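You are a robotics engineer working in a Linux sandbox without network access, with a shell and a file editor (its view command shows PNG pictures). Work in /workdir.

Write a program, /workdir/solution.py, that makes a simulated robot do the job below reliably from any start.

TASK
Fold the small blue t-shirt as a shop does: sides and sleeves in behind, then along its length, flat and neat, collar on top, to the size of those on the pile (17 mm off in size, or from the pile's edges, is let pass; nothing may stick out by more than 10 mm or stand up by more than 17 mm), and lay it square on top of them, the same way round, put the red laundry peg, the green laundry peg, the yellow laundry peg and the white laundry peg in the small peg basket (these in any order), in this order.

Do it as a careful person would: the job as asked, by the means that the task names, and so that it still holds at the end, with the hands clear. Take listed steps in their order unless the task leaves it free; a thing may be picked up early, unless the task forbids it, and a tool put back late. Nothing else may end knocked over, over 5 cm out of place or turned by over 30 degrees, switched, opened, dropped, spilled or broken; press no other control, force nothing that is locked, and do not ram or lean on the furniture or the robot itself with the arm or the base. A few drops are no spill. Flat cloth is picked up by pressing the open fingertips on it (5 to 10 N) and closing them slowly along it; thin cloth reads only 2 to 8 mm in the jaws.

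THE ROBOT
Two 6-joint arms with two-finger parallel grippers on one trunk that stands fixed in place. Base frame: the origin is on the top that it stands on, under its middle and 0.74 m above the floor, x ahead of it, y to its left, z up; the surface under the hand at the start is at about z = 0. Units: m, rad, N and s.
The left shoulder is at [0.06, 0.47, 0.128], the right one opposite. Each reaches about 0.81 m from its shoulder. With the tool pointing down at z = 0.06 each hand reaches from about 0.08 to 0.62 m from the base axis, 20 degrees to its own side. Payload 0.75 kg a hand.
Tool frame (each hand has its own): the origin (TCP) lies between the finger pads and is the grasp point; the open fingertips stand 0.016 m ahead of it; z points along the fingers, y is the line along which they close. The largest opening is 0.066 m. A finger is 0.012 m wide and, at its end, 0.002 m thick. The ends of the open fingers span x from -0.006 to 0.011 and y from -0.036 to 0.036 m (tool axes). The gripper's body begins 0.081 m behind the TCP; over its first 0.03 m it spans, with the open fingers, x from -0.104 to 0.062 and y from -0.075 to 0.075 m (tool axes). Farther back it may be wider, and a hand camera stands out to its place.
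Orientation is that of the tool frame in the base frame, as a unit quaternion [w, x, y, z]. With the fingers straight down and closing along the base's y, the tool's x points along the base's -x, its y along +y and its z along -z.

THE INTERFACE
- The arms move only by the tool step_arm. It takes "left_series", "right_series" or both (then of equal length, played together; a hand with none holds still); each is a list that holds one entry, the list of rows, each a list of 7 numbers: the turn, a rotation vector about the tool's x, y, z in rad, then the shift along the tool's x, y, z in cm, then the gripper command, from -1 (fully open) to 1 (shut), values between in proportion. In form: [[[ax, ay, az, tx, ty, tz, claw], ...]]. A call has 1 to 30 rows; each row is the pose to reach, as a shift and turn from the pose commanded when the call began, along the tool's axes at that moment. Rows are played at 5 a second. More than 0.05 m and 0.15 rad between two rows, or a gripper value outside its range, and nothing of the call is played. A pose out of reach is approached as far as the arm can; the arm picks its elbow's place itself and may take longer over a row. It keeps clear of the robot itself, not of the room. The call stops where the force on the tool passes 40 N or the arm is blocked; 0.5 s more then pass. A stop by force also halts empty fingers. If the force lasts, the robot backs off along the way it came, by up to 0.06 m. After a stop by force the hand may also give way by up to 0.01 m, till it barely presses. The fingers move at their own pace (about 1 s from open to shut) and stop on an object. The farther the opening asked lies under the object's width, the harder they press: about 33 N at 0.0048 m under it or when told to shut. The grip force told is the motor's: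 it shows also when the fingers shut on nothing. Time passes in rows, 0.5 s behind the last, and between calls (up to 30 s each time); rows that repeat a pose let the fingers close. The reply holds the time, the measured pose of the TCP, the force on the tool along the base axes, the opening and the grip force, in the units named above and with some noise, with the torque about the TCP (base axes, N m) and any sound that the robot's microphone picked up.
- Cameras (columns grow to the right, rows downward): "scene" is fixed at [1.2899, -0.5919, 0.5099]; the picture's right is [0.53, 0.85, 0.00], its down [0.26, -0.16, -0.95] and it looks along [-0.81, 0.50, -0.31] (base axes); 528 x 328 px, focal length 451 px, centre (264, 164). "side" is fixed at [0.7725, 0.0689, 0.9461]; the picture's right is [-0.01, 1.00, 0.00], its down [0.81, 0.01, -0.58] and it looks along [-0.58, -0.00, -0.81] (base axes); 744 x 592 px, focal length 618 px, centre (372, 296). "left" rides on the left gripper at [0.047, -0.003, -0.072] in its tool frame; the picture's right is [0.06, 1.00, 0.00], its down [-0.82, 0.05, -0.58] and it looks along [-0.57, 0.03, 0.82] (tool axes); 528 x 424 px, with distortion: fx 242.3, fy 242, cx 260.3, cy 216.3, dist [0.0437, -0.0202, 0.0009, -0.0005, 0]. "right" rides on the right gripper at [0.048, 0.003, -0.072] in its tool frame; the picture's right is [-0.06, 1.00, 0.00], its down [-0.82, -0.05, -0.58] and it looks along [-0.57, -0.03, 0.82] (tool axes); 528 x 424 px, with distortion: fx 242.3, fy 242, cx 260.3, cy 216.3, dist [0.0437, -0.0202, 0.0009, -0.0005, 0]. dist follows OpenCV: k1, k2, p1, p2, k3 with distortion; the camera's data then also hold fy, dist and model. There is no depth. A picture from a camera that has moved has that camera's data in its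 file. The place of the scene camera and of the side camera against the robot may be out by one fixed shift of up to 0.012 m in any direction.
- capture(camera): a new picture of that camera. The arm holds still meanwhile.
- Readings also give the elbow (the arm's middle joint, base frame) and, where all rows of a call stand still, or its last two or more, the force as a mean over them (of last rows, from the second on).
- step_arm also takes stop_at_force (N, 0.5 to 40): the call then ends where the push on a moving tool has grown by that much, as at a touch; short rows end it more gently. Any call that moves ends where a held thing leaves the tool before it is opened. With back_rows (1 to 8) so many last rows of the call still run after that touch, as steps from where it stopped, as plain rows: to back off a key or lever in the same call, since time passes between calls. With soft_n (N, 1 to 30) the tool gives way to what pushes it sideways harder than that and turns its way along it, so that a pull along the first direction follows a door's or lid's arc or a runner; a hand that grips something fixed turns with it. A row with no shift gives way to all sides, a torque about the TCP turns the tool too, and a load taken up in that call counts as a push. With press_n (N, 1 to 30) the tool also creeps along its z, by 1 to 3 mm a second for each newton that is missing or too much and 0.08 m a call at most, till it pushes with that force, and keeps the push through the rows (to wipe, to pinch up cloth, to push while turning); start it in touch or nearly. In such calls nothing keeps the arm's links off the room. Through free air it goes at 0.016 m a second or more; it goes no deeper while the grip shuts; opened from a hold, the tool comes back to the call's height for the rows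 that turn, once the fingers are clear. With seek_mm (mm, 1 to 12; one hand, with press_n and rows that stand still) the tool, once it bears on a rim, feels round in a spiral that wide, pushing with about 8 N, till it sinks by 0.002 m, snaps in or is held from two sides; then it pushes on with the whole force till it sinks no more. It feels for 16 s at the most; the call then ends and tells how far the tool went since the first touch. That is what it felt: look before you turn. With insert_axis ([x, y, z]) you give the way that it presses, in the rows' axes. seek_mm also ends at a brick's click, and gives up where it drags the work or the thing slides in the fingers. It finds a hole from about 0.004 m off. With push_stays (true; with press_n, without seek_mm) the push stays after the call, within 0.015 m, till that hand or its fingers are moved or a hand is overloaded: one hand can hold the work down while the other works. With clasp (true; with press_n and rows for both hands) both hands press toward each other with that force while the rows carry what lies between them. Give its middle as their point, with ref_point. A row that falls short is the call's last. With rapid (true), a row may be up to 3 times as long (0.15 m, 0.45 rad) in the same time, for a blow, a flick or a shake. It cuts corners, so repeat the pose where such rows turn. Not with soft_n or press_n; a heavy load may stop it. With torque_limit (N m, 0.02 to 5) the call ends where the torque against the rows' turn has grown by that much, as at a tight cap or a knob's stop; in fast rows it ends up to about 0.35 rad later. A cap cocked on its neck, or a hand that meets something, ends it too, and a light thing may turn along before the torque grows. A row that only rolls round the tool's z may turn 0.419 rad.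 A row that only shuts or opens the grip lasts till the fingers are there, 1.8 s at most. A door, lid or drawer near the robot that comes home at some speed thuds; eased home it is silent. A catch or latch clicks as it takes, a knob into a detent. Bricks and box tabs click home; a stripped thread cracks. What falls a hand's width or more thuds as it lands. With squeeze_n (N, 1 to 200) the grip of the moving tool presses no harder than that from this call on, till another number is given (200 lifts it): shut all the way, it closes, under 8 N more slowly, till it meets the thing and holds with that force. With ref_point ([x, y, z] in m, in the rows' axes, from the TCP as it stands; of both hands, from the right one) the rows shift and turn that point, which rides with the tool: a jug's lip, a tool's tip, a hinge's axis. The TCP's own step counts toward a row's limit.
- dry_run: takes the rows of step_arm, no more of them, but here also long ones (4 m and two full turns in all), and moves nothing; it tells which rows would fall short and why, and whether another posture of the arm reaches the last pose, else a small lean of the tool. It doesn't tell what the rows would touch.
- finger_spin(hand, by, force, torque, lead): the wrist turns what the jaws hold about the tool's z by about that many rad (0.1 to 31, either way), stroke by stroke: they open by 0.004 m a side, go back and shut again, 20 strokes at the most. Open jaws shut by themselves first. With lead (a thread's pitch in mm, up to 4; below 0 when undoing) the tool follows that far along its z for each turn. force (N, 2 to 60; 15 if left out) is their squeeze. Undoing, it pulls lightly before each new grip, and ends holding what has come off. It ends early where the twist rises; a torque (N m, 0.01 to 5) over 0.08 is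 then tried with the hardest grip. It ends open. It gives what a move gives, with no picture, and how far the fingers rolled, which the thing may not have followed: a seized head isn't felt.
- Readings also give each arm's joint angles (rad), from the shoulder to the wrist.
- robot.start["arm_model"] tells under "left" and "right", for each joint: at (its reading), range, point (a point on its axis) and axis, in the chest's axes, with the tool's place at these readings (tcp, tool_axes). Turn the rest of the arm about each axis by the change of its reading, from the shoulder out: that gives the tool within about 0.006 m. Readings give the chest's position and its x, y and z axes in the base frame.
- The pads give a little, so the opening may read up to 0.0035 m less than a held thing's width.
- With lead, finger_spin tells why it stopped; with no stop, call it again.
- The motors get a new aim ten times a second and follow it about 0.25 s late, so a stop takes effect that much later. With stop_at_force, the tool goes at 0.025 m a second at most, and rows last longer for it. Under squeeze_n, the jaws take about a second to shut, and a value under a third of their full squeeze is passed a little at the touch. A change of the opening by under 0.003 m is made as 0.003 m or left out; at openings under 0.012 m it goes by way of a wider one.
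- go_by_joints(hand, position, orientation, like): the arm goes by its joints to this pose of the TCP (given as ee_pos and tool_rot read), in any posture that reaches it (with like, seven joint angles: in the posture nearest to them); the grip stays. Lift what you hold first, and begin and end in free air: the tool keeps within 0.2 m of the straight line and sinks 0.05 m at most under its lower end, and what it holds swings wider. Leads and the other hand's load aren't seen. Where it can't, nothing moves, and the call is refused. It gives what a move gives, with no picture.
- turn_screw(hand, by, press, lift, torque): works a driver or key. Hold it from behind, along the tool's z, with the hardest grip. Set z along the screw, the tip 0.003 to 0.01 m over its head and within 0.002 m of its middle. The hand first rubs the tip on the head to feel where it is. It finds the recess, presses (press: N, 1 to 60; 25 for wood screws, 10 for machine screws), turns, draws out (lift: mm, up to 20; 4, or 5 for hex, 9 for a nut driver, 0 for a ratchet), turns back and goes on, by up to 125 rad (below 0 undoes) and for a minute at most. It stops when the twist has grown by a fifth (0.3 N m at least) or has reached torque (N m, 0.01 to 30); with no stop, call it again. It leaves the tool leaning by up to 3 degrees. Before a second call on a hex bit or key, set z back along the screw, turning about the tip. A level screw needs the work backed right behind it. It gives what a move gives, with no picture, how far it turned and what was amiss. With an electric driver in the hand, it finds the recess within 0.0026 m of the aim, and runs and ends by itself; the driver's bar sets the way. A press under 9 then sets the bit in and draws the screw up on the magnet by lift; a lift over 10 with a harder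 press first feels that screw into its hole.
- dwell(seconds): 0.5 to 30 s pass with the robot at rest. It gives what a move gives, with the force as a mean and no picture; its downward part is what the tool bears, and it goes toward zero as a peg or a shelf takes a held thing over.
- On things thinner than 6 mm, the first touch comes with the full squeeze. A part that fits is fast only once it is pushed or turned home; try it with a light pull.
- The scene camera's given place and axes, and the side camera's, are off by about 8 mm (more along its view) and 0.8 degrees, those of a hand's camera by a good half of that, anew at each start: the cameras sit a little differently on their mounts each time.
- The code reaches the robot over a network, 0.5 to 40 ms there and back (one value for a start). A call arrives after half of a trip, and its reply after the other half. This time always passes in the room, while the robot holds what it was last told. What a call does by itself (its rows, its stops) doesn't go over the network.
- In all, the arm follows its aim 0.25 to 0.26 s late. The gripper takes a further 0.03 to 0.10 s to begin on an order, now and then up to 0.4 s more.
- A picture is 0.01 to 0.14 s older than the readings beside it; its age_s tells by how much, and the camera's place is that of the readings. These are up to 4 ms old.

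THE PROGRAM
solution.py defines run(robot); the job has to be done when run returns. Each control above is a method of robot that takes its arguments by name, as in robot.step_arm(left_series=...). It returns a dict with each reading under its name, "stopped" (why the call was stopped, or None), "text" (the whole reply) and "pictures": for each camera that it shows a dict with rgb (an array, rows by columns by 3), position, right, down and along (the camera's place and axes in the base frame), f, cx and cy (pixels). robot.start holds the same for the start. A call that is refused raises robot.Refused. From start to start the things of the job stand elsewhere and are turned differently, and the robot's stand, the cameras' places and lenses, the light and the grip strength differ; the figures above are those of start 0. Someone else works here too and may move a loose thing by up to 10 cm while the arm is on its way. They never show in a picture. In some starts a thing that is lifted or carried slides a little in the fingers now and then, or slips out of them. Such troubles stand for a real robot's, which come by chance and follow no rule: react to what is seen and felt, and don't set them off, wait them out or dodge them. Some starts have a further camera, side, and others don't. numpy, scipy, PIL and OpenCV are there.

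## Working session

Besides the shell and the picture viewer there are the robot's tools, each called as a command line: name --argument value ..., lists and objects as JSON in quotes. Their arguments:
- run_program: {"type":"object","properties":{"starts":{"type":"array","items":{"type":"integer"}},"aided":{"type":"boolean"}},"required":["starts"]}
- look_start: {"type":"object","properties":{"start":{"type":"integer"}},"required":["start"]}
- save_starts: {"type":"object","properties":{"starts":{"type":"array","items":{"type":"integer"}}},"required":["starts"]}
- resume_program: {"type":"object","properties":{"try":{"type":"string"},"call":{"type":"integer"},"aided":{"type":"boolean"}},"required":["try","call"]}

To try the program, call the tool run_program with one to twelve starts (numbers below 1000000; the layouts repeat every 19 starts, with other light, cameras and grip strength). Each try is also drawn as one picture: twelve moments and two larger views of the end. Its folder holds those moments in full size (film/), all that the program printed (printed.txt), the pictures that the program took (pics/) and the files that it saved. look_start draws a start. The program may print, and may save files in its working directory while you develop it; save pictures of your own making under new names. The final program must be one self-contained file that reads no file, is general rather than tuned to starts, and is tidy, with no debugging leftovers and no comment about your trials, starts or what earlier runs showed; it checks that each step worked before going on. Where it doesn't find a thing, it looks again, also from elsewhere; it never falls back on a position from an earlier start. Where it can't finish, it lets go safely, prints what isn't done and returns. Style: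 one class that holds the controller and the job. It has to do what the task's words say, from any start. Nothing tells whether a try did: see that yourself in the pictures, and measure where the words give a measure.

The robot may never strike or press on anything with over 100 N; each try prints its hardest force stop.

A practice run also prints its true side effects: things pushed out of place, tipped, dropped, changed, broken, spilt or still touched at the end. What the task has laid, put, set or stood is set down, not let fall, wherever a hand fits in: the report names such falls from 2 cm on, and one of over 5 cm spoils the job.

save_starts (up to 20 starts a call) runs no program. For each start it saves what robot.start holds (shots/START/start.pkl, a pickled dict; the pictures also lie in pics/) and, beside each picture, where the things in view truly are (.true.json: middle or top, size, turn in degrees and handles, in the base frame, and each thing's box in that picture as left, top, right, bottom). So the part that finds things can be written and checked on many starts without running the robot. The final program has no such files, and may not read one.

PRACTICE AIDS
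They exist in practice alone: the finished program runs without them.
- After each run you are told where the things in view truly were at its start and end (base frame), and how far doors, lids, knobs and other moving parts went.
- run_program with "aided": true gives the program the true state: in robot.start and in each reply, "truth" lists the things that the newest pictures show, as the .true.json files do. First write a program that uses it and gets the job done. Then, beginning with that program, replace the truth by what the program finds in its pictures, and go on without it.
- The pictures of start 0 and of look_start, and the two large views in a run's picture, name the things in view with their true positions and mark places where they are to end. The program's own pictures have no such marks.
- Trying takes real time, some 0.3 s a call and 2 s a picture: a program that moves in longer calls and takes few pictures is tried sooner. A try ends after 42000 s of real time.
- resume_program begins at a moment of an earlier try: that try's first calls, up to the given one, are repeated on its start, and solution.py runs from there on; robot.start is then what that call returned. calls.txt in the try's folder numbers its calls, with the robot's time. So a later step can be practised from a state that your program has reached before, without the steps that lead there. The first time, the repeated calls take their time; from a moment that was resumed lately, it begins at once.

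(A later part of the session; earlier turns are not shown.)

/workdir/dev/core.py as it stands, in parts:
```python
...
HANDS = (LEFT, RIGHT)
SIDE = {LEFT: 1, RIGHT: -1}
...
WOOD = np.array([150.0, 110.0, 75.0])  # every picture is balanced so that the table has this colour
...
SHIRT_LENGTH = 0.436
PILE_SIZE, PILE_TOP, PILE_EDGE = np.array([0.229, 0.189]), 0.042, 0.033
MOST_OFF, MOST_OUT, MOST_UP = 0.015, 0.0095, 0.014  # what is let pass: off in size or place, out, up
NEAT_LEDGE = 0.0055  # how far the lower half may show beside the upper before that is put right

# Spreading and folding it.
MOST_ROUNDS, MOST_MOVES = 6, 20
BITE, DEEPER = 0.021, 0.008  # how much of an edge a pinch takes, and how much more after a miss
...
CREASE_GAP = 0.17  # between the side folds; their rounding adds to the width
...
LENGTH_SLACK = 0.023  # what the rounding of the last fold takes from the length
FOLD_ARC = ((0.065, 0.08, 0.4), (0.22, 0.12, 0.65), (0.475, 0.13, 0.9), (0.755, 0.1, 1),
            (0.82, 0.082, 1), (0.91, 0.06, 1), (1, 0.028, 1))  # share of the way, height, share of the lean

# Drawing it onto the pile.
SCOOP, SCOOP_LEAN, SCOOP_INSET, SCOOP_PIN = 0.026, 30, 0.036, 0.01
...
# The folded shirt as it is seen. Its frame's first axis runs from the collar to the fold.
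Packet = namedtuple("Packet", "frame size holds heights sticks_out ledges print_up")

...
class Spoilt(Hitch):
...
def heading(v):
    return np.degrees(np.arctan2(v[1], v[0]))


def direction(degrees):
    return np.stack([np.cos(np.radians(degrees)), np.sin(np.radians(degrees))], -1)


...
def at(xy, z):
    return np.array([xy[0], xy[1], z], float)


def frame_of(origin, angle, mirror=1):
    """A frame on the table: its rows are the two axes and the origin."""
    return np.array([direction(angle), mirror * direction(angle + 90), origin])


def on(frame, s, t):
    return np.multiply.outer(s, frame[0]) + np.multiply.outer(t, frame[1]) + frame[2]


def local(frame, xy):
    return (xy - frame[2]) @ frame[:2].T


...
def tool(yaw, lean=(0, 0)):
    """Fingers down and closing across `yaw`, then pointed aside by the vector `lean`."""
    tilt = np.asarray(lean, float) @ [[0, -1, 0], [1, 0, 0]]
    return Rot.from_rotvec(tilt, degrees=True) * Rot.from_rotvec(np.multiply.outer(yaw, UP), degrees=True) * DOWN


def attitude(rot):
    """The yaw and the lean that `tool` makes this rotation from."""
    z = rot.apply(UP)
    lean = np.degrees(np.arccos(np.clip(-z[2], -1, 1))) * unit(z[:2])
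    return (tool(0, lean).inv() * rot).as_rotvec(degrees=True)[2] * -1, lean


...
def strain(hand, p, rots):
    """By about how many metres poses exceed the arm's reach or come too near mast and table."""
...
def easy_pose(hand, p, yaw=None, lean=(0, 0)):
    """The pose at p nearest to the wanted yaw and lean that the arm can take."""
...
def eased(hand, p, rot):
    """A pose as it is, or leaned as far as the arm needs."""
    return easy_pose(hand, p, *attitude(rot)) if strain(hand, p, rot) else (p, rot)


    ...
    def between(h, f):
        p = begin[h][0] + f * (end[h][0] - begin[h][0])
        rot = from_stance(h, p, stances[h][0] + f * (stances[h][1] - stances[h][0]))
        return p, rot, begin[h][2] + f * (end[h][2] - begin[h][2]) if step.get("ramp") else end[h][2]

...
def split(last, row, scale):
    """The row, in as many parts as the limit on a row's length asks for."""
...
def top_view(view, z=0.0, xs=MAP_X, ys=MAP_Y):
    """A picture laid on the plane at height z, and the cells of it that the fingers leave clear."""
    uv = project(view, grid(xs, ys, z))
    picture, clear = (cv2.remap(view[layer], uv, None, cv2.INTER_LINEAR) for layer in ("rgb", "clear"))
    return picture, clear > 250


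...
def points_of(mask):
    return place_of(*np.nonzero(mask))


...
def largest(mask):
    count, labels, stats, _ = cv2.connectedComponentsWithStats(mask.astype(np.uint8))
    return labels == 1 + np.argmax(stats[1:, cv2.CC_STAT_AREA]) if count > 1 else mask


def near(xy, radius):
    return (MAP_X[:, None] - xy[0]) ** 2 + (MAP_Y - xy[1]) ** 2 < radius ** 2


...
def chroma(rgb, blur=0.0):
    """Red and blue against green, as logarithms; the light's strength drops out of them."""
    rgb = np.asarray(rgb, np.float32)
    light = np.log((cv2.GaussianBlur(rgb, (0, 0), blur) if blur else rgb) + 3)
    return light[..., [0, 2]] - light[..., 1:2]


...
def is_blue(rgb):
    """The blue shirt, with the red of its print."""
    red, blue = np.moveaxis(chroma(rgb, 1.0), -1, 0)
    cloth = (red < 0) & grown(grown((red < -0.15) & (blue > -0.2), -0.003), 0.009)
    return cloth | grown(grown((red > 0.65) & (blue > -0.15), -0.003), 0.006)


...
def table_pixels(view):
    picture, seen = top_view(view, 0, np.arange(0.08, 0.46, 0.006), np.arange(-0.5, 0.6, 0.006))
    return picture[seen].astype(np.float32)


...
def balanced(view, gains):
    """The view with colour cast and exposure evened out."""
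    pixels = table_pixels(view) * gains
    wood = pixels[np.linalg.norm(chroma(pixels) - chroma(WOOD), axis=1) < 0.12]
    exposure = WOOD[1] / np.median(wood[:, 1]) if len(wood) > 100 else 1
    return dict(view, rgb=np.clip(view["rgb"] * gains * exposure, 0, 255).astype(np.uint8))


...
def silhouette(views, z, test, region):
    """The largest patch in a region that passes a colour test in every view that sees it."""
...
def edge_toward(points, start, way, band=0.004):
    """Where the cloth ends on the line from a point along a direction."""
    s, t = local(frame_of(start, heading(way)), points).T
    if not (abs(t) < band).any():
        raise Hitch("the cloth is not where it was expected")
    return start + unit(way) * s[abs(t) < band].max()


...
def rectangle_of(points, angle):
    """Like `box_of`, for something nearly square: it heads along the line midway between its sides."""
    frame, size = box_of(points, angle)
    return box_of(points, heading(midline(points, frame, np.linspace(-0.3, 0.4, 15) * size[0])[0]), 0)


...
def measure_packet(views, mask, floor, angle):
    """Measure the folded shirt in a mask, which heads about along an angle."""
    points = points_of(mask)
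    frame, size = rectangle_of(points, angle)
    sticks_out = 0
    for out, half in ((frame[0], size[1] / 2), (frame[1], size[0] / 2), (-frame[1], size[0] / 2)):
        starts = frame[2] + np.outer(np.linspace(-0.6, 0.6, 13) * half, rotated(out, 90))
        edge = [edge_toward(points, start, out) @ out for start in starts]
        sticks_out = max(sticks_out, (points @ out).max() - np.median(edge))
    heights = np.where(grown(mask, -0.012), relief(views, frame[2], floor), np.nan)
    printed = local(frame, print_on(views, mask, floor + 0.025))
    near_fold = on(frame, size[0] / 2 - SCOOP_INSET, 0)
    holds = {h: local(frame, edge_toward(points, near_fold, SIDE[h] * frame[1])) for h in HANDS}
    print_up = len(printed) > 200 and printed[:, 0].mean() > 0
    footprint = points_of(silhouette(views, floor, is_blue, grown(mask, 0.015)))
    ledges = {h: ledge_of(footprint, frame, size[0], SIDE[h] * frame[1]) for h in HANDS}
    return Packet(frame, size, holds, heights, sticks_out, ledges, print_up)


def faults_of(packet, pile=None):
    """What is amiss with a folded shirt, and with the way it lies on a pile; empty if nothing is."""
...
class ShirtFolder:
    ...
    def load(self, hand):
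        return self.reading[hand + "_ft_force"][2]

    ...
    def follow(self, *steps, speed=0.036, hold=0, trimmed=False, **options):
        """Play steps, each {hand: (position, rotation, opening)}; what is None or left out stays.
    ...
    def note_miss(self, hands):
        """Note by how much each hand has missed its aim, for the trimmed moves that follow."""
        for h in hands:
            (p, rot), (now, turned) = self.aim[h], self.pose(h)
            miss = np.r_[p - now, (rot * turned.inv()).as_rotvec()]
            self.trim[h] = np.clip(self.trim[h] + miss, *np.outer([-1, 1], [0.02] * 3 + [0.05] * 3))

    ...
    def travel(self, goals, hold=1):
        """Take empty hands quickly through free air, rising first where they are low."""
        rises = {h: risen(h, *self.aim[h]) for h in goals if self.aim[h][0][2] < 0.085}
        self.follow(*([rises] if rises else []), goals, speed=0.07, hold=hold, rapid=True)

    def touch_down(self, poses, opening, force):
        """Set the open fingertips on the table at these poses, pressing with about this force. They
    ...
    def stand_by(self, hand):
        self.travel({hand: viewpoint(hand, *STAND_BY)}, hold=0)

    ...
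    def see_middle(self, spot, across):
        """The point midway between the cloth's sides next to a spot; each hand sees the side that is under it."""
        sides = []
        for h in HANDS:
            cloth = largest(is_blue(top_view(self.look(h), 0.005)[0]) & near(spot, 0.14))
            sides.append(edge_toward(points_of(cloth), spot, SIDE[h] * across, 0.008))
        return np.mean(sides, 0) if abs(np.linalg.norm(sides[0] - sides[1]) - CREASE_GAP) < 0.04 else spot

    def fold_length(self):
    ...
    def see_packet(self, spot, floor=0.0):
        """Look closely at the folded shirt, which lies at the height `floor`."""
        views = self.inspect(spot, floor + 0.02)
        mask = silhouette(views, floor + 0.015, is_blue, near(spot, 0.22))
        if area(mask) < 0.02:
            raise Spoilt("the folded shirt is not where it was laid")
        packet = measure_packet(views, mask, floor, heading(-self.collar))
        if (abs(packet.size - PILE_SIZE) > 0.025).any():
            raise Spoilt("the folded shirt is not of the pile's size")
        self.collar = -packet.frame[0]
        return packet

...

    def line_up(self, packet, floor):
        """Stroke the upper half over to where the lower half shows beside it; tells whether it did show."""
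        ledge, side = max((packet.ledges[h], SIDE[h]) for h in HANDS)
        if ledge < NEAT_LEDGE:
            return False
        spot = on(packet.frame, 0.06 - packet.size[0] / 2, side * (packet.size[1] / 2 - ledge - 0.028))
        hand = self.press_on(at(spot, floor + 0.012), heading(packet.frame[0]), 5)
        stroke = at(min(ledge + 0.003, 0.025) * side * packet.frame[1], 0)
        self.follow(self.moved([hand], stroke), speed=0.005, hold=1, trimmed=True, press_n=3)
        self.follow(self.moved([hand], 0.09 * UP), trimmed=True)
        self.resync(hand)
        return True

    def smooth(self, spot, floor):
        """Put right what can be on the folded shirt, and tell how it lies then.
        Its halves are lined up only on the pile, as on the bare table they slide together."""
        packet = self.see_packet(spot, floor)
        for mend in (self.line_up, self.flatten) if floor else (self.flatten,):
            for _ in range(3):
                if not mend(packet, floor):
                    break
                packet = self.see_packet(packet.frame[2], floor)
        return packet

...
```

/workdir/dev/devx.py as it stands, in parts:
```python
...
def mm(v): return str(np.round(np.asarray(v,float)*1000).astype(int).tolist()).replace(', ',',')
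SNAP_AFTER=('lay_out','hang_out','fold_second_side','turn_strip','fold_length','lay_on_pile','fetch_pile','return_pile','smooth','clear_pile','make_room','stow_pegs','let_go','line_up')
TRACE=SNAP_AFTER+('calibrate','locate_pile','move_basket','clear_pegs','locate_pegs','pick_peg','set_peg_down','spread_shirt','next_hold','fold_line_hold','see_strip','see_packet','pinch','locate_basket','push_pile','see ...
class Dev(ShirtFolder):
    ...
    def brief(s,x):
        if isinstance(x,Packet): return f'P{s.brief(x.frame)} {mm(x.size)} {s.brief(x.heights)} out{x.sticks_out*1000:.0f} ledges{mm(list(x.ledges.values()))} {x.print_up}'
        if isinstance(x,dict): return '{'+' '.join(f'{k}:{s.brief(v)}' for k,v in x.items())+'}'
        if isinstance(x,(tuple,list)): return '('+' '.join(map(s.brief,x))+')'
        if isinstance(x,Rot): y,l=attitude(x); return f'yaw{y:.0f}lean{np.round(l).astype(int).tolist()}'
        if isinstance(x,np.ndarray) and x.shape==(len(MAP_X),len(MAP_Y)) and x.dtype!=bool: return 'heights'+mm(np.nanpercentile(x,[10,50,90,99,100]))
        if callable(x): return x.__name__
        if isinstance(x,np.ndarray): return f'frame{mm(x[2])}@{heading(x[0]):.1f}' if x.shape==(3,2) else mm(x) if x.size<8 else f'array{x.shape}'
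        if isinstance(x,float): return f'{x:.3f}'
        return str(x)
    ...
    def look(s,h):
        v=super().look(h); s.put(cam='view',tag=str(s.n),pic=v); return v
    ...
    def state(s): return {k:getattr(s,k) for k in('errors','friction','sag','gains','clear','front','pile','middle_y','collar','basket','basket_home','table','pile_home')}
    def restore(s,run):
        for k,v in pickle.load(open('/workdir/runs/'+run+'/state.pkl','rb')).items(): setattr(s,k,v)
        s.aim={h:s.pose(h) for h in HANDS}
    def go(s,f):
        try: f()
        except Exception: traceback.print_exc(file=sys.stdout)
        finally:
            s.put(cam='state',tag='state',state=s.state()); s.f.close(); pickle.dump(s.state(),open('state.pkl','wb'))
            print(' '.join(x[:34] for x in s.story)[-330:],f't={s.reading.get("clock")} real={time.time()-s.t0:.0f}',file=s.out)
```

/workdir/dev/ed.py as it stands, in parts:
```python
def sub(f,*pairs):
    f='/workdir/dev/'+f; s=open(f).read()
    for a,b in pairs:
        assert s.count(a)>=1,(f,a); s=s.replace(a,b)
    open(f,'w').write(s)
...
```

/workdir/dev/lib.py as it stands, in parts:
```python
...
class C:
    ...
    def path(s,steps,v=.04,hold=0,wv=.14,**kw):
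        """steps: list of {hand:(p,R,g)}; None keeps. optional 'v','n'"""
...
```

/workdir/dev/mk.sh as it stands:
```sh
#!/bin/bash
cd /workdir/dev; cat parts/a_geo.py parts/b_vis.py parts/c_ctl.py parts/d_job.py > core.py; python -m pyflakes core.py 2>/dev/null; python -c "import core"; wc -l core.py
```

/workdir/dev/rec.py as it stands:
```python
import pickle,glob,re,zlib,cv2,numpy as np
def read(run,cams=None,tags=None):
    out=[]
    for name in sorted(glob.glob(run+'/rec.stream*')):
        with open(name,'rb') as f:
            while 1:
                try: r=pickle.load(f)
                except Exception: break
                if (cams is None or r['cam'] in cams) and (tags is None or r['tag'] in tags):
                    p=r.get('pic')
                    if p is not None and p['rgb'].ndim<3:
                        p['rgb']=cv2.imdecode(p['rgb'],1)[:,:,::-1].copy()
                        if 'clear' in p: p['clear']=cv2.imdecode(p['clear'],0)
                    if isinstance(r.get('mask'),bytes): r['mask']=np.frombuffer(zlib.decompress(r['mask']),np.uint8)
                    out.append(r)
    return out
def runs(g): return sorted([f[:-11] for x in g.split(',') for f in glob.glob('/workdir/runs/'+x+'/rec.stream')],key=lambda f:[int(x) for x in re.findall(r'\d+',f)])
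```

```bash
cd /workdir; python3 dev/t58.py | awk '$4>=500 && $1!="041"' | awk '{printf "%s:%s/%s/%s/z%s  ", $2,$6,$8,$10,$12} END {print ""}'; cd dev; python3 - <<'E'
from core import *
for fx,front in ((.054,.468),(.06,.515)):
  for sw in (0,.013,-.013):
    frame=frame_of((fx,0),0)
    held=min(.392,front-.03-fx); pulled=held+np.clip(front-.368,.098,.116)-fx; end=pulled-2*held+2*(SHIRT_LENGTH-PILE_SIZE[0])-LENGTH_SLACK
    last=np.interp(on(frame,end,0)[0],(.09,.11,.16),(18,25,38))
    angle=-2*np.degrees(sw/held); frame=frame_of(on(frame,end,sw)-end*direction(angle),angle)
    out=[]
    for s,z,lean,t in((end,.028,last,.066),(end-.022,.05,last,.08),(end-.022,.12,last,.12)):
        tip=Rot.from_rotvec(-lean*at(frame[1],0),degrees=True)
        for h in HANDS:
            inw=-SIDE[h]*frame[1]; p=at(on(frame,s,t*SIDE[h]),z); r=tip*tool(heading(inw),28*inw)
            out.append('%.0f/%.0f'%(1000*strain(h,p,r),np.degrees((eased(h,p,r)[1]*r.inv()).magnitude())))
    print(front,sw,'%.3f'%(end+fx),'%.0f'%last,out)
E
```

```text
86:35/118/-38/z2  87:29/118/-44/z3  87:28/116/-43/z2  88:32/116/-34/z2  89:28/116/-47/z2  90:32/116/-28/z23  92:36/118/-16/z2  93:32/114/-42/z2  94:37/116/-26/z2  95:45/116/-36/z2  96:32/115/-52/z2  96:26/116/-28/z2  96:34/115/-46/z2  96:32/116/-40/z2  96:29/114/-36/z2  97:42/117/-23/z2  100:42/117/-30/z2  101:38/116/-44/z2  102:34/116/-34/z2  104:32/116/-40/z2  105:35/116/-10/z19  106:24/116/-24/z2  107:33/116/-47/z2  107:38/115/-44/z2  108:28/117/-46/z7  108:30/116/-52/z7  108:28/118/-48/z2  109:40/118/-46/z2  98:40/116/-38/z2  99:36/116/-40/z2  138:34/118/6/z28  139:39/116/-42/z2  140:38/116/-28/z24  140:34/116/-34/z2  140:29/115/-31/z2  142:28/116/-33/z5  143:38/115/-41/z2  144:26/116/-32/z6  145:33/116/-34/z6  145:36/116/-31/z2  146:33/116/4/z35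  147:36/116/-32/z26  147:38/116/-50/z2  149:43/115/-39/z2  149:36/115/9/z37  150:33/118/-38/z2  151:34/116/-38/z5  152:43/116/-22/z38  153:32/116/-42/z3  153:29/116/-42/z2  154:46/117/-27/z2  155:38/116/-36/z23  156:39/119/-41/z2  157:45/116/-38/z2  158:32/116/-42/z2  159:43/114/-22/z2  161:30/116/-39/z2  161:33/115/-35/z3  
0.468 0 0.107 24 ['5/5', '5/5', '5/5', '5/5', '0/0', '0/0']
0.468 0.013 0.107 24 ['0/0', '18/10', '0/0', '24/10', '0/0', '0/0']
0.468 -0.013 0.107 24 ['18/10', '0/0', '24/10', '0/0', '0/0', '0/0']
0.515 0 0.115 26 ['3/5', '3/5', '4/5', '4/5', '0/0', '0/0']
0.515 0.013 0.115 26 ['0/0', '16/10', '0/0', '22/10', '0/0', '0/0']
0.515 -0.013 0.115 26 ['16/10', '0/0', '22/10', '0/0', '0/0', '0/0']
```

```bash
cd /workdir; ls runs/041_start195/pics | head -5; cat > dev/t59.py <<'E'
import sys,re,glob,pickle; sys.path.insert(0,'/workdir/dev')
import rec,cv2,numpy as np
from core import *
for run in rec.runs('041*'):
    g=pickle.load(open(run+'/state.pkl','rb'))['gains']; ex=[]
    for r in rec.read(run,['view']):
        v=r['pic']; f=glob.glob(run+'/pics/%03d_%s.png'%(int(r['tag']),v['hand']))
        if not f: continue
        v['rgb']=cv2.imread(f[0])[:,:,::-1].copy(); px=table_pixels(v)*g[v['hand']]
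        m=np.linalg.norm(chroma(px)-chroma(WOOD),axis=1)<.12; w=px[m]; w2=px[m&(px[:,1]>45)]
        ex.append((110/np.median(w[:,1]) if len(w)>100 else 1,110/np.median(w2[:,1]) if len(w2)>100 else 1))
    ex=np.array(ex)
    print(run[-3:],len(ex),*( [np.percentile(ex[:,i],[0,5,50,95,100]).round(2) for i in (0,1)] if len(ex) else []))
E
python3 dev/t59.py
```

```text
000_left.json
000_left.png
000_right.json
000_right.png
000_scene.json
186 9 [0.91 0.93 1.03 1.13 1.17] [0.91 0.93 1.03 1.13 1.17]
187 14 [0.93 0.94 1.05 1.16 1.24] [0.93 0.94 1.05 1.16 1.24]
188 17 [0.85 0.86 0.97 1.12 1.15] [0.85 0.86 0.97 1.12 1.15]
189 10 [0.97 0.99 1.07 1.2  1.21] [0.97 0.99 1.07 1.19 1.2 ]
190 15 [0.83 0.89 1.04 1.45 2.21] [0.83 0.89 1.04 1.39 2.04]
191 21 [0.94 0.94 1.05 1.1  1.11] [0.94 0.94 1.05 1.1  1.11]
192 13 [0.91 0.92 1.02 1.18 1.24] [0.91 0.92 1.02 1.18 1.24]
193 14 [0.95 0.98 1.04 1.17 1.25] [0.95 0.98 1.04 1.17 1.25]
194 11 [0.9  0.91 1.02 1.15 1.19] [0.9  0.91 1.02 1.15 1.19]
195 18 [0.85 0.9  1.   1.13 1.25] [0.85 0.9  1.   1.13 1.25]
196 17 [0.87 0.88 1.   1.14 1.27] [0.87 0.88 1.   1.14 1.27]
197 19 [0.83 0.86 0.95 1.07 1.11] [0.83 0.86 0.95 1.07 1.11]
```

```bash
cd /workdir; sed -n '205,214p' runs/041_start186/calls.txt | cut -c1-150; sed -n '/>> smooth1/,/SNAP smooth1/p' runs/041_start186/log.txt | grep -E "^#2(2[0-9]|3[0-9]) step" | cut -c1-140 | head -14; cat dev/ed.py; cat runs/029_start78/solution.py | head -40
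```

```text
205 328.1 s step_arm
206 330.4 s step_arm
207 334.6 s step_arm
208 334.6 s capture
209 334.7 s capture
210 336.3 s step_arm
211 339.3 s step_arm
212 339.3 s capture
213 340.9 s step_arm
214 343.0 s step_arm
#221 step t 348.6 r1   rapid | l [165,-92,286] e[2,2,-2] F[-6.1,11.3,-4.8] w65.9 
#224 step t 352.3 r3   rapid | l [297,362,269] e[-3,2,4] F[-6.9,2.4,-8.3] w65.9 
#225 step t 354.2 r1   rapid | r [123,-32,105] e[3,-3,-2] F[-1.3,-11.5,-1.0] w24.0 
#226 step t 355.7 r20    | r [122,-29,36] e[2,0,-2] F[-0.4,2.8,4.7] w24.0 
#227 step t 356.7 r27    | r [121,-30,14] e[0,-1,2] F[1.2,2.5,6.2] w24.0 
#228 step t 357.4 r28    | r [121,-29,12] e[0,0,3] F[2.0,0.1,9.1] w24.0 
#229 step t 358.2 r19    | r [121,-29,12] e[0,0,4] F[0.3,-0.9,9.9] w24.0 
#230 step t 359.3 r37    | r [121,-29,12] e[0,0,4] F[0.3,-2.0,9.2] w24.0 
#231 step t 360.5 r30    | r [120,-29,71] e[-1,-1,-7] F[-0.1,-0.4,-6.1] w24.0 
#232 step t 362.4 r9   rapid | r [297,-356,263] e[-3,4,-2] F[1.8,0.1,-6.2] w65.6 
#233 step t 364.4 r1   rapid | l [176,-8,102] e[1,4,-5] F[-3.9,14.0,-3.8] w24.0 
#234 step t 365.9 r13    | l [175,-11,33] e[0,1,-5] F[1.3,-2.6,4.4] w24.0 
#235 step t 366.9 r24    | l [174,-13,16] e[-1,-1,4] F[0.8,-3.8,7.6] w23.7 
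#236 step t 367.6 r21    | l [174,-13,14] e[-1,-1,4] F[-1.1,3.7,7.9] w23.7 
def sub(f,*pairs):
    f='/workdir/dev/'+f; s=open(f).read()
    for a,b in pairs:
        assert s.count(a)>=1,(f,a); s=s.replace(a,b)
    open(f,'w').write(s)
def between(f,a,b,new):
    f='/workdir/dev/'+f; s=open(f).read(); i=s.index(a); j=s.index(b,i) if b else len(s); open(f,'w').write(s[:i]+new+s[j:])
A,B,C,D='parts/a_geo.py','parts/b_vis.py','parts/c_ctl.py','parts/d_job.py'
import sys; sys.path.insert(0,'/workdir/dev')
from devx import *
class X(Dev):
    laying=0
    def pics(s):
        s.laying+=1
        for h in HANDS: s.put(cam='hand',tag=f'T{s.laying}{h[0]}',pic=s.placed(s.capture(h)))
        s.snap(f'T{s.laying}',quiet=True)
    def send(s,commands,options):
        if not s.laying or len(commands)<12: super().send(commands,options)
        else:
            for i in range(0,len(commands),7):
                super().send(commands[i:i+7],options); s.pics()
    def follow(s,*st,**k):
        super().follow(*st,**k)
        if s.laying: s.pics()
    def lay_on_pile(s,*a):
        s.laying=1
        try: super().lay_on_pile(*a)
        finally: s.laying=0
    def square_up(s,packet):
        def both(frame,z):
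            a=heading(frame[0])
            return {h:(at(on(frame,0.005,0.065*SIDE[h]),z[h]),tool(a-90*SIDE[h],28*direction(a-90*SIDE[h]))) for h in HANDS}
        poses=both(packet.frame,{h:PILE_TOP+.012 for h in HANDS}); print('strain',[strain(h,*poses[h]) for h in HANDS])
        s.touch_down(poses,0.06,5); s.snap('P1',quiet=True)
        z={h:s.aim[h][0][2] for h in HANDS}
        way=steady_turn(packet.frame,s.pile[2]-packet.frame[2],wrap(heading(s.pile[0])-heading(packet.frame[0])),[.5,1])
        s.follow(*(both(f,z) for f in way),speed=0.005,hold=1,trimmed=True,press_n=3); s.snap('P2',quiet=True)
        s.follow(s.moved(HANDS,0.09*UP),trimmed=True)
        for h in HANDS: s.resync(h)
def run(robot):
    c=X(robot); c.restore('027_start78'); c.pile=frame_of((.443,.005),2.5); c.collar=direction(180)
    def job():
        p=c.see_packet(np.array([.18,0])); c.lay_on_pile(p); p=c.see_packet(c.pile[2],PILE_TOP)
    c.go(job)
```

```bash
cd /workdir; cat > dev/t60.py <<'E'
import sys,re; sys.path.insert(0,'/workdir/dev')
import rec,cv2,numpy as np
tiles=[]
for spec in sys.argv[1:]:
    s,tags=spec.split(':'); run=rec.runs(s)[0]
    for r in rec.read(run,['side'],tags.split(',')):
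        p=r['pic']; c=np.array([.14,0.01,.03])-np.array(p['position']); d=c@p['along']
        u,v=p['cx']+p['f']*(c@p['right'])/d,p['cy']+p['f']*(c@p['down'])/d; w=int(p['f']*.17/d)
        t=cv2.resize(cv2.getRectSubPix(p['rgb'],(2*w,int(1.5*w)),(float(u),float(v))),(400,300),interpolation=cv2.INTER_CUBIC)
        cv2.putText(t,run[-12:]+' '+r['tag'],(5,20),0,.55,(255,255,255),2); tiles.append(t)
while len(tiles)%4: tiles.append(tiles[0]*0)
cv2.imwrite('/workdir/dev/a.png',np.vstack([np.hstack(tiles[i:i+4]) for i in range(0,len(tiles),4)])[:,:,::-1])
E
F=fold_length1,fold_length2; python3 dev/t60.py 041*186:$F 041*191:$F 037*138:$F 037*146:$F 037*149:$F 037*141:$F 038*152:$F 037*148:$F 037*147:$F
```

```text
(no output)
```

View /workdir/dev/a.png

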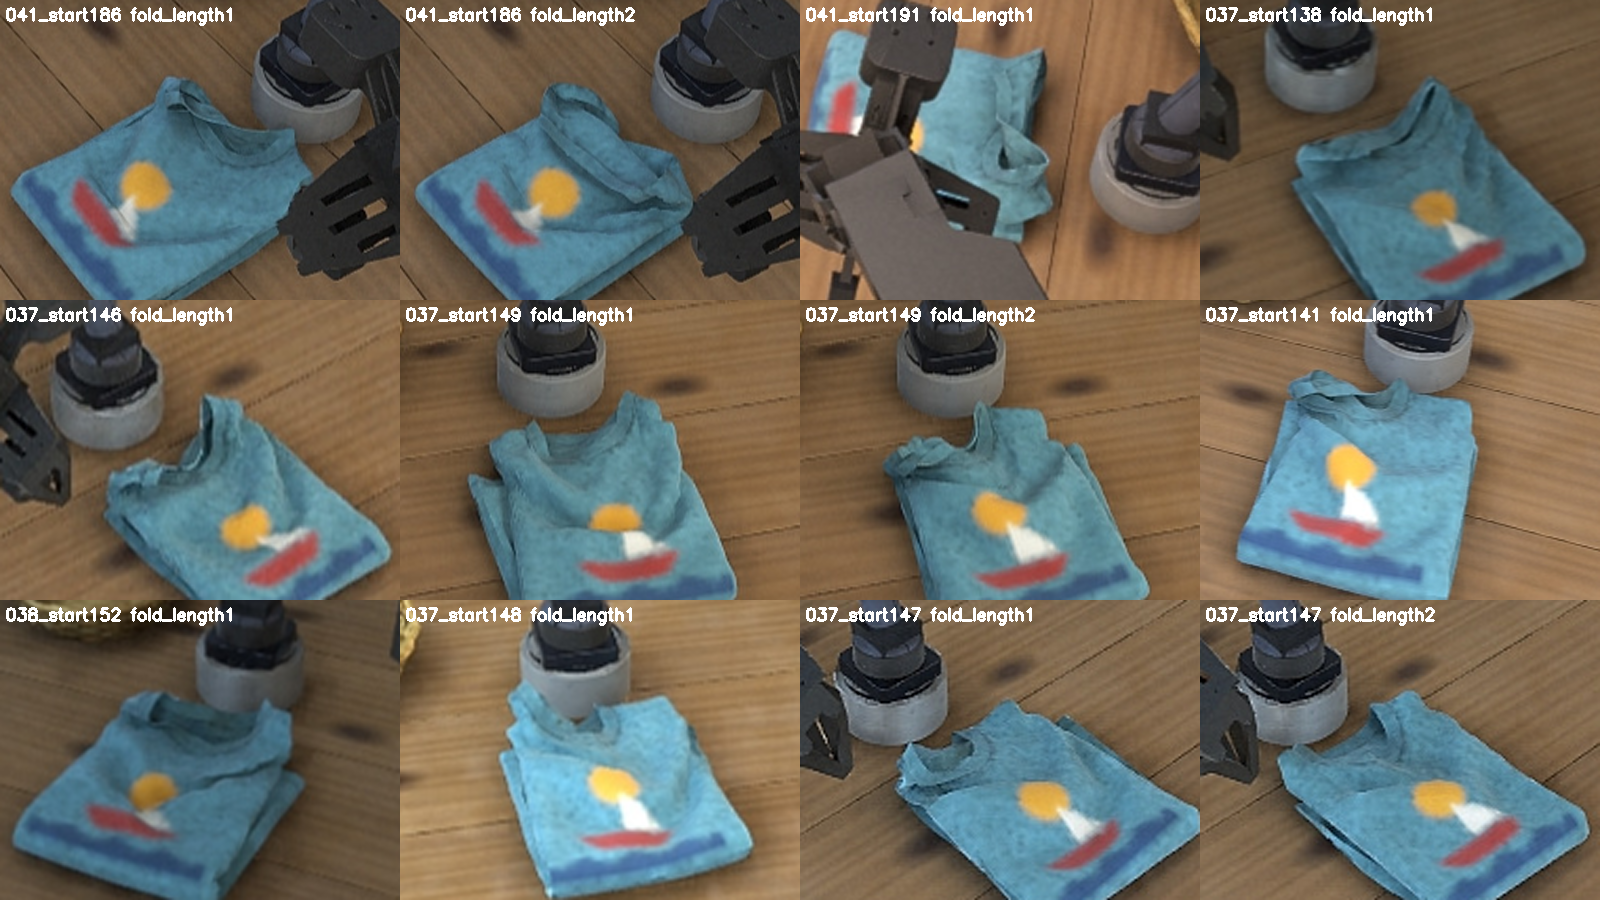

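```bash
cd /workdir/dev; cp -r parts parts_041; python3 - <<'E'
from ed import *
sub(A,('"frame size holds heights sticks_out ledges print_up"','"frame size lengths holds heights sticks_out ledges print_up"'),
 ('MOST_ROUNDS, MOST_MOVES = 6, 20','MOST_ROUNDS, MOST_MOVES = 9, 20'),
 ('NEAT_LEDGE = 0.0055  # how far the lower half may show beside the upper before that is put right\n',
  'NEAT_LEDGE = 0.0055  # how far the lower half may show beside the upper before that is put right\n'
  'LEAST_LENGTH = 0.212  # a side that is shorter has its shoulder turned back\n'))
sub(B,('''    wood = pixels[np.linalg.norm(chroma(pixels) - chroma(WOOD), axis=1) < 0.12]
    exposure = WOOD[1] / np.median(wood[:, 1]) if len(wood) > 100 else 1
''','''    wood = pixels[(np.linalg.norm(chroma(pixels) - chroma(WOOD), axis=1) < 0.12) & (pixels[:, 1] > 0.4 * WOOD[1])]
    exposure = min(WOOD[1] / np.median(wood[:, 1]), 1.7) if len(wood) > 100 else 1
'''),
 ('''    return Packet(frame, size, holds,''','''    s, t = local(frame, points).T
    lengths = {h: size[0] / 2 - s[SIDE[h] * t > 0.01].min() for h in HANDS}
    return Packet(frame, size, lengths, holds,'''))
sub(D,('''        sides = []
        for h in HANDS:
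            cloth = largest(is_blue(top_view(self.look(h), 0.005)[0]) & near(spot, 0.14))
            sides.append(edge_toward(points_of(cloth), spot, SIDE[h] * across, 0.008))
        return np.mean(sides, 0) if abs(np.linalg.norm(sides[0] - sides[1]) - CREASE_GAP) < 0.04 else spot
''','''        cloth = {h: largest(is_blue(top_view(self.look(h), 0.005)[0]) & near(spot, 0.14)) for h in HANDS}
        with suppress(Hitch):
            left, right = (edge_toward(points_of(cloth[h]), spot, SIDE[h] * across, 0.008) for h in HANDS)
            if abs(np.linalg.norm(left - right) - CREASE_GAP) < 0.04:
                return (left + right) / 2
        return spot
'''),
 ('''"""The point midway between the cloth's sides next to a spot; each hand sees the side that is under it."""''',
  '''"""The point midway between the cloth's sides next to a spot, or the spot if they are not seen.
        Each hand sees the side that is under it."""'''),
 ('(abs(packet.size - PILE_SIZE) > 0.025).any()','(abs(packet.size - PILE_SIZE) > (0.06, 0.025)).any()'),
 ('''    def line_up(self''','''    def brush_out(self, packet, floor):
        """Brush out a shoulder that lies turned back; tells whether there was one."""
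        hand, other = sorted(HANDS, key=packet.lengths.get)
        if packet.lengths[hand] > LEAST_LENGTH:
            return False
        yaw = heading(packet.frame[0]) - 90 * SIDE[hand]
        over, *way = (easy_pose(hand, at(on(packet.frame, packet.size[0] / 2 - s, 0.05 * SIDE[hand]), floor + z),
                                yaw, 28 * direction(yaw)) for s, z in BRUSH_WAY)
        self.stand_by(other)
        self.travel({hand: (*over, 0.013)})
        self.note_miss([hand])
        self.follow(*({hand: pose} for pose in way), speed=0.018, trimmed=True)
        return True

    def line_up(self'''),
 ('if floor else (self.flatten,):','if floor else (self.brush_out, self.flatten):'))
sub(A,('''# share of the way, height, share of the lean
''','''# share of the way, height, share of the lean
BRUSH_WAY = ((0.1, 0.09), (0.11, 0.022), (0.21, 0.018), (0.21, 0.09))  # distance from the fold, height
'''))
sub('devx.py',("ledges{mm(list(x.ledges.values()))}","ledges{mm(list(x.ledges.values()))} len{mm(list(x.lengths.values()))}"),("'let_go','line_up')","'let_go','line_up','brush_out')"))
E
bash mk.sh; awk 'length>120' core.py; cat > t61.py <<'E'
import sys,re; sys.path.insert(0,'/workdir/dev')
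import rec,cv2,numpy as np
from core import *
for run in rec.runs('037*,038*,041*'):
    R=rec.read(run,['view','mark','side']); out=[]; fresh=False
    for i,r in enumerate(R):
        if r['tag'].startswith('fold_length'): fresh=True
        if r['cam']=='mark' and r['tag'].startswith('packet') and fresh:
            fresh=False; vs=[x['pic'] for x in R[i+1:i+5]]
            pts=points_of(silhouette(vs,.015,is_blue,near((.18,0),.22))); f,size=rectangle_of(pts,0); s,t=local(f,pts).T
            out.append([int(1000*(size[0]/2-s[k*t>.01].min())) for k in (1,-1)])
    print(run[-3:],out,end='  ')
E
python3 t61.py; python3 - <<'E'
from core import *
for hand in HANDS:
  for fold in (.282,.3):
   for y0 in (-.015,.015):
    yaw=-90*SIDE[hand]
    print(hand,fold,y0,[(np.round(attitude(q[1])[1]).tolist(),round(float(strain(hand,*q)),3)) for q in (easy_pose(hand,at((fold-s,y0+.05*SIDE[hand]),z),yaw,28*direction(yaw)) for s,z in BRUSH_WAY)])
E
```

```text
1800 core.py
138 [[215, 203]]  139 [[239, 242]]  140 [[219, 211], [230, 219], [230, 229]]  141 [[233, 197]]  142 [[222, 224]]  143 [[234, 229]]  144 [[227, 218]]  145 [[236, 222], [220, 225]]  146 [[217, 201]]  147 [[225, 215], [233, 237]]  148 [[232, 226]]  149 [[233, 228], [226, 198]]  150 [[233, 232]]  151 [[227, 225]]  152 [[236, 208]]  153 [[232, 231], [230, 232]]  154 [[230, 226]]  155 [[236, 221]]  156 [[227, 232]]  157 [[234, 235]]  158 [[232, 229]]  159 [[223, 222]]  160 [[235, 226]]  161 [[225, 223], [228, 228]]  186 [[235, 192], [192, 182]]  187 [[234, 232]]  188 [[230, 239]]  189 [[225, 229]]  190 [[236, 240]]  191 [[216, 201]]  192 [[233, 232]]  193 [[231, 225], [227, 224]]  194 [[225, 225]]  195 [[228, 220]]  196 [[224, 223]]  197 [[232, 233]]  left 0.282 -0.015 [([0.0, -28.0], 0.0), ([0.0, -28.0], 0.0), ([-3.0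, -24.0], 0.0), ([0.0, -33.0], 0.0)]
left 0.282 0.015 [([0.0, -28.0], 0.0), ([0.0, -28.0], 0.0), ([0.0, -28.0], 0.0), ([0.0, -28.0], 0.0)]
left 0.3 -0.015 [([0.0, -28.0], 0.0), ([0.0, -28.0], 0.0), ([0.0, -28.0], 0.0), ([0.0, -28.0], 0.0)]
left 0.3 0.015 [([0.0, -28.0], 0.0), ([0.0, -28.0], 0.0), ([0.0, -28.0], 0.0), ([0.0, -28.0], 0.0)]
right 0.282 -0.015 [([0.0, 28.0], 0.0), ([0.0, 28.0], 0.0), ([0.0, 28.0], 0.0), ([0.0, 28.0], 0.0)]
right 0.282 0.015 [([0.0, 28.0], 0.0), ([0.0, 28.0], 0.0), ([-5.0, 29.0], 0.0), ([0.0, 33.0], 0.0)]
right 0.3 -0.015 [([0.0, 28.0], 0.0), ([0.0, 28.0], 0.0), ([0.0, 28.0], 0.0), ([0.0, 28.0], 0.0)]
right 0.3 0.015 [([0.0, 28.0], 0.0), ([0.0, 28.0], 0.0), ([0.0, 28.0], 0.0), ([0.0, 28.0], 0.0)]
```

```bash
cd /workdir; cat > solution.py <<'E'
import sys; sys.path.insert(0,'/workdir/dev')
from devx import *
def run(robot):
    c=Dev(robot); c.restore('041_start186'); c.collar=direction(180)
    def job():
        p=c.smooth(np.array([.18,0]),0); print('RESULT',faults_of(p) or 'ok')
    c.go(job)
E
```

```text
(no output)
```

resume_program --try "041_start186" --call 212 --aided true

```text
start 186: the program ran to its end; ended at 377 s after 32 calls; force stops 0; side effects: ww tee is still touched; picture: runs/042_start186/film.png
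truly, at the start (base frame, m): small blue t-shirt middle [0.255, 0.1, 0.033], its own corners (two of the hem, then the upper outer ends) [[0.256, 0.034, 0.002], [0.272, 0.063, 0.001], [0.232, 0.171, 0.001], [0.287, 0.023, 0.001]], the middle of its top edge [0.223, 0.054, 0.031], 21% lying open; red laundry peg middle [0.206, -0.41, 0.008], turned 52.0 degrees; small peg basket top [0.111, -0.248, 0.006], turned -82.0 degrees; green laundry peg middle [0.352, -0.405, 0.008], turned 150.0 degrees; yellow laundry peg middle [0.332, -0.185, 0.008], turned 141.0 degrees; white laundry peg middle [0.344, -0.305, 0.008], turned 79.0 degrees; folded yellow t-shirt middle [0.297, 0.403, 0.031], turned 86.0 degrees; folded cream t-shirt middle [0.287, 0.404, 0.01], turned 83.0 degrees; small peg basket middle [0.111, -0.248, 0.027], turned 98.0 degrees
truly, at the end (base frame, m): small blue t-shirt middle [0.133, 0.004, 0.015], its own corners (two of the hem, then the upper outer ends) [[0.055, 0.008, 0.012], [0.078, 0.036, 0.006], [0.058, -0.018, 0.023], [0.165, -0.013, 0.008]], the middle of its top edge [0.046, 0.032, 0.042], 24% lying open; red laundry peg middle [0.206, -0.41, 0.008], turned 52.0 degrees; small peg basket top [-0.071, -0.225, 0.006], turned -69.0 degrees; green laundry peg middle [0.352, -0.405, 0.008], turned 150.0 degrees; yellow laundry peg middle [0.298, -0.479, 0.008], turned 90.0 degrees; white laundry peg middle [0.264, -0.473, 0.008], turned -90.0 degrees; small peg basket middle [-0.071, -0.225, 0.027], turned 111.0 degrees; folded yellow t-shirt middle [0.297, 0.403, 0.031], turned 86.0 degrees; folded cream t-shirt middle [0.287, 0.404, 0.01], turned 83.0 degrees
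brus !brush_out:the move ended early (o t=377.1 real=151
```

```bash
cd /workdir; grep -v "rapid" runs/042_start186/log.txt | cut -c1-330 | head -40; python3 dev/t60.py 042*:packet1,brush_out1,packet2,x2,x1
```

```text
#1 go_b t 340.1 r0    
#2 go_b t 340.9 r0    
>> smooth1 t=340.9 real=1 #2 ([180,0] 0)
>> see_packet1 t=340.9 real=1 #2 ([180,0] 0)
CORNERS packet1 [[276,-68,7],[277,97,9],[71,85,21],[97,-71,7]] top 0.071
<< see_packet1 Pframe[165,13]@0.8 [233,171] heights[23,30,38,58,58] out3 ledges[4,82] len[235,193] True
>> brush_out1 t=350.1 real=10 #13 (Pframe[165,13]@0.8 [233,171] heights[23,30,38,58,58] out3 ledges[4,82] len[235,193] True 0)
#16 step t 359.4 r18    | r [69,-37,87] e[-3,1,-3] F[0.6,-0.1,-7.7] w12.8 
<< brush_out1 True
#17 SNAP brush_out1 c[140,3,15] top0.077 open0.25 oc[[59,5,11],[83,34,6],[68,-26,26],[173,-12,7]] n[0.043,0.03,0.041]
>> see_packet2 t=359.4 real=31 #17 ([165,13] 0)
CORNERS packet2 [[263,47,10],[56,109,12],[37,-48,27],[205,-109,8]] top 0.077
<< see_packet2 Pframe[127,7]@-19.5 [237,172] heights[21,27,38,42,42] out1 ledges[3,59] len[238,209] True
>> brush_out2 t=368.1 real=90 #27 (Pframe[127,7]@-19.5 [237,172] heights[21,27,38,42,42] out1 ledges[3,59] len[238,209] True 0)
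#30 step t 376.4 r19  OOR  | r [66,-23,22] e[42,-14,-68] F[-2.0,-9.8,3.1] w13.1 
TEXT clock: 376.4 left_ee_pos: [0.2988, 0.3669, 0.2832] left_tool_rot: [-0.007, 0.22, 0.975, 0.012] left_ft_force: [-5.7, 0.9, -5.2] left_wrist_torque: [-0.12, -0.15, 0.0] left_gripper_width: 0.0659 left_gripper_force: 0.1 left_joint angles: [0.424, -0.3, 0.0, 1.702, -0.023, 1.759, -0.023] left_elbow: [0.031, 0.4831, 0.4321] rig
#31 go_b t 377.1 r5    
!! brush_out2: Hitch the move ended early (out of reach)
#32 SNAP x2 c[133,4,15] top0.078 open0.24 oc[[55,8,12],[78,36,6],[58,-18,23],[165,-13,8]] n[0.046,0.032,0.042]
!! smooth1: Hitch the move ended early (out of reach)
Traceback (most recent call last):
  File "/workdir/dev/devx.py", line 115, in go
    try: f()
         ~^^
  File "solution.py", line 6, in job
    p=c.smooth(np.array([.18,0]),0); print('RESULT',faults_of(p) or 'ok')
  File "/workdir/dev/devx.py", line 23, in g
    try: r=f(*a,**k)
           ~^^^^^^^^
  File "/workdir/dev/core.py", line 1664, in smooth
    if not mend(packet, floor):
           ~~~~^^^^^^^^^^^^^^^
  File "/workdir/dev/devx.py", line 23, in g
    try: r=f(*a,**k)
           ~^^^^^^^^
  File "/workdir/dev/core.py", line 1642, in brush_out
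    self.follow(*({hand: pose} for pose in way), speed=0.018, trimmed=True)
    ~~~~~~~~~~~^^^^^^^^^^^^^^^^^^^^^^^^^^^^^^^^^^^^^^^^^^^^^^^^^^^^^^^^^^^^
  File "/workdir/dev/core.py", line 941, in follow
    self.send(commands[:count], options)
```

View /workdir/dev/a.png

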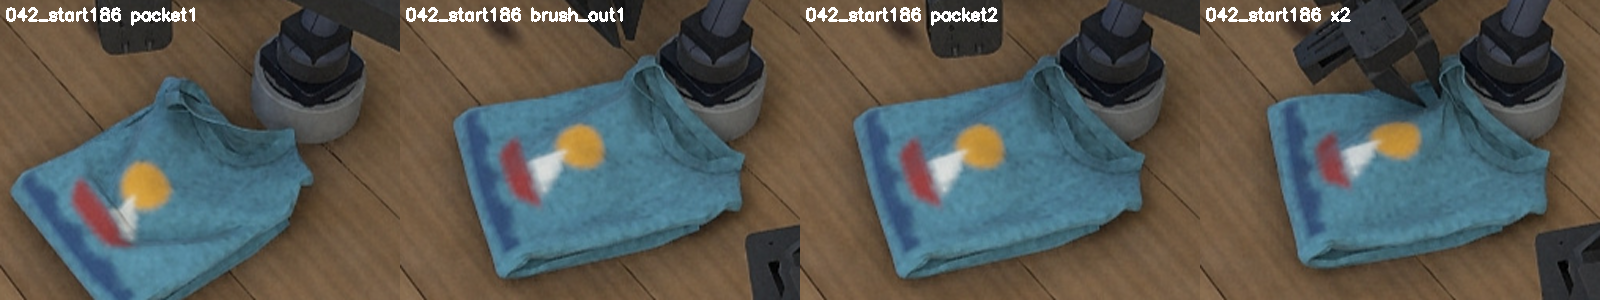

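```bash
cd /workdir/dev; python3 - <<'E'
from ed import *
between(D,'    def brush_out(self','    def line_up(self','''    def brush_out(self, packet, floor):
        """Brush out a shoulder that lies turned back, while the other hand
        holds the shirt down; tells whether there was one."""
        hand, other = sorted(HANDS, key=packet.lengths.get)
        if packet.lengths[hand] > LEAST_LENGTH:
            return False

        def pose(h, s, z):
            inward, p = -SIDE[h] * packet.frame[1], on(packet.frame, packet.size[0] / 2 - s, 0.055 * SIDE[h])
            return easy_pose(h, at(p, floor + z), heading(inward), 28 * inward)

        over, *way = (pose(hand, *stop) for stop in BRUSH_WAY)
        self.stand_by(hand)
        self.touch_down({other: pose(other, 0.055, 0.01)}, 0.05, 7)
        self.travel({hand: (*over, 0.013)})
        self.note_miss([hand])
        self.follow(*({hand: stop} for stop in way), speed=0.018, trimmed=True)
        self.follow({h: (at(self.aim[h][0] + (0.03, 0.05 * SIDE[h], 0), 0.13),) for h in HANDS}, trimmed=True)
        return True

''')
sub(A,('((0.1, 0.09), (0.11, 0.022), (0.21, 0.018), (0.21, 0.09))','((0.1, 0.09), (0.11, 0.028), (0.225, 0.026), (0.225, 0.09))'))
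E
bash mk.sh; awk 'length>120' core.py
```

```text
1806 core.py
```

resume_program --try "041_start186" --call 212 --aided true

```text
start 186: the program ran to its end; ended at 384 s after 43 calls; force stops 0; side effects: ww tee is still touched; picture: runs/043_start186/film.png
truly, at the start (base frame, m): small blue t-shirt middle [0.255, 0.1, 0.033], its own corners (two of the hem, then the upper outer ends) [[0.256, 0.034, 0.002], [0.272, 0.063, 0.001], [0.232, 0.171, 0.001], [0.287, 0.023, 0.001]], the middle of its top edge [0.223, 0.054, 0.031], 21% lying open; red laundry peg middle [0.206, -0.41, 0.008], turned 52.0 degrees; small peg basket top [0.111, -0.248, 0.006], turned -82.0 degrees; green laundry peg middle [0.352, -0.405, 0.008], turned 150.0 degrees; yellow laundry peg middle [0.332, -0.185, 0.008], turned 141.0 degrees; white laundry peg middle [0.344, -0.305, 0.008], turned 79.0 degrees; folded yellow t-shirt middle [0.297, 0.403, 0.031], turned 86.0 degrees; folded cream t-shirt middle [0.287, 0.404, 0.01], turned 83.0 degrees; small peg basket middle [0.111, -0.248, 0.027], turned 98.0 degrees
truly, at the end (base frame, m): small blue t-shirt middle [0.177, 0.02, 0.014], its own corners (two of the hem, then the upper outer ends) [[0.1, -0.008, 0.011], [0.113, 0.028, 0.006], [0.119, -0.031, 0.027], [0.214, 0.016, 0.007]], the middle of its top edge [0.074, 0.021, 0.009], 25% lying open; red laundry peg middle [0.206, -0.41, 0.008], turned 52.0 degrees; small peg basket top [-0.071, -0.225, 0.006], turned -69.0 degrees; green laundry peg middle [0.352, -0.405, 0.008], turned 150.0 degrees; yellow laundry peg middle [0.298, -0.479, 0.008], turned 90.0 degrees; white laundry peg middle [0.264, -0.473, 0.008], turned -90.0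 degrees; small peg basket middle [-0.071, -0.225, 0.027], turned 111.0 degrees; folded yellow t-shirt middle [0.297, 0.403, 0.031], turned 86.0 degrees; folded cream t-shirt middle [0.287, 0.404, 0.01], turned 83.0 degrees
brus brus !smooth:the move ended early (out  t=384.0 real=232
```

```bash
cd /workdir; grep -E "^(<<|!!|RES)|SNAP|OOR" runs/043_start186/log.txt | cut -c1-200 | head -40; python3 dev/t60.py 043*:packet1,brush_out1,packet2,brush_out2,packet3,packet4,packet5,smooth1
```

```text
<< see_packet1 Pframe[165,13]@0.7 [233,171] heights[23,30,38,58,58] out3 ledges[4,86] len[235,192] True
<< brush_out1 True
#24 SNAP brush_out1 c[177,20,14] top0.05 open0.25 oc[[100,-8,11],[113,28,6],[119,-31,27],[214,16,7]] n[0.074,0.021,0.009]
<< see_packet2 Pframe[165,18]@0.3 [241,172] heights[20,26,34,38,44] out3 ledges[3,9] len[238,241] True
<< brush_out2 False
#36 SNAP brush_out2 c[177,20,14] top0.05 open0.25 oc[[100,-8,11],[113,28,6],[119,-31,27],[214,16,7]] n[0.074,0.021,0.009]
#39 step t 383.2 r10  OOR  | r [58,-19,52] e[-2,1,14] F[0.0,0.7,5.1] w24.3 
#40 step t 384.0 r6  OOR  | r [58,-20,51] e[-2,1,39] F[-0.1,1.5,5.0] w24.3 
!! smooth1: Hitch the move ended early (out of reach)
#41 SNAP x3 c[177,20,14] top0.05 open0.25 oc[[100,-8,11],[113,28,6],[119,-31,27],[214,16,7]] n[0.074,0.021,0.009]
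```

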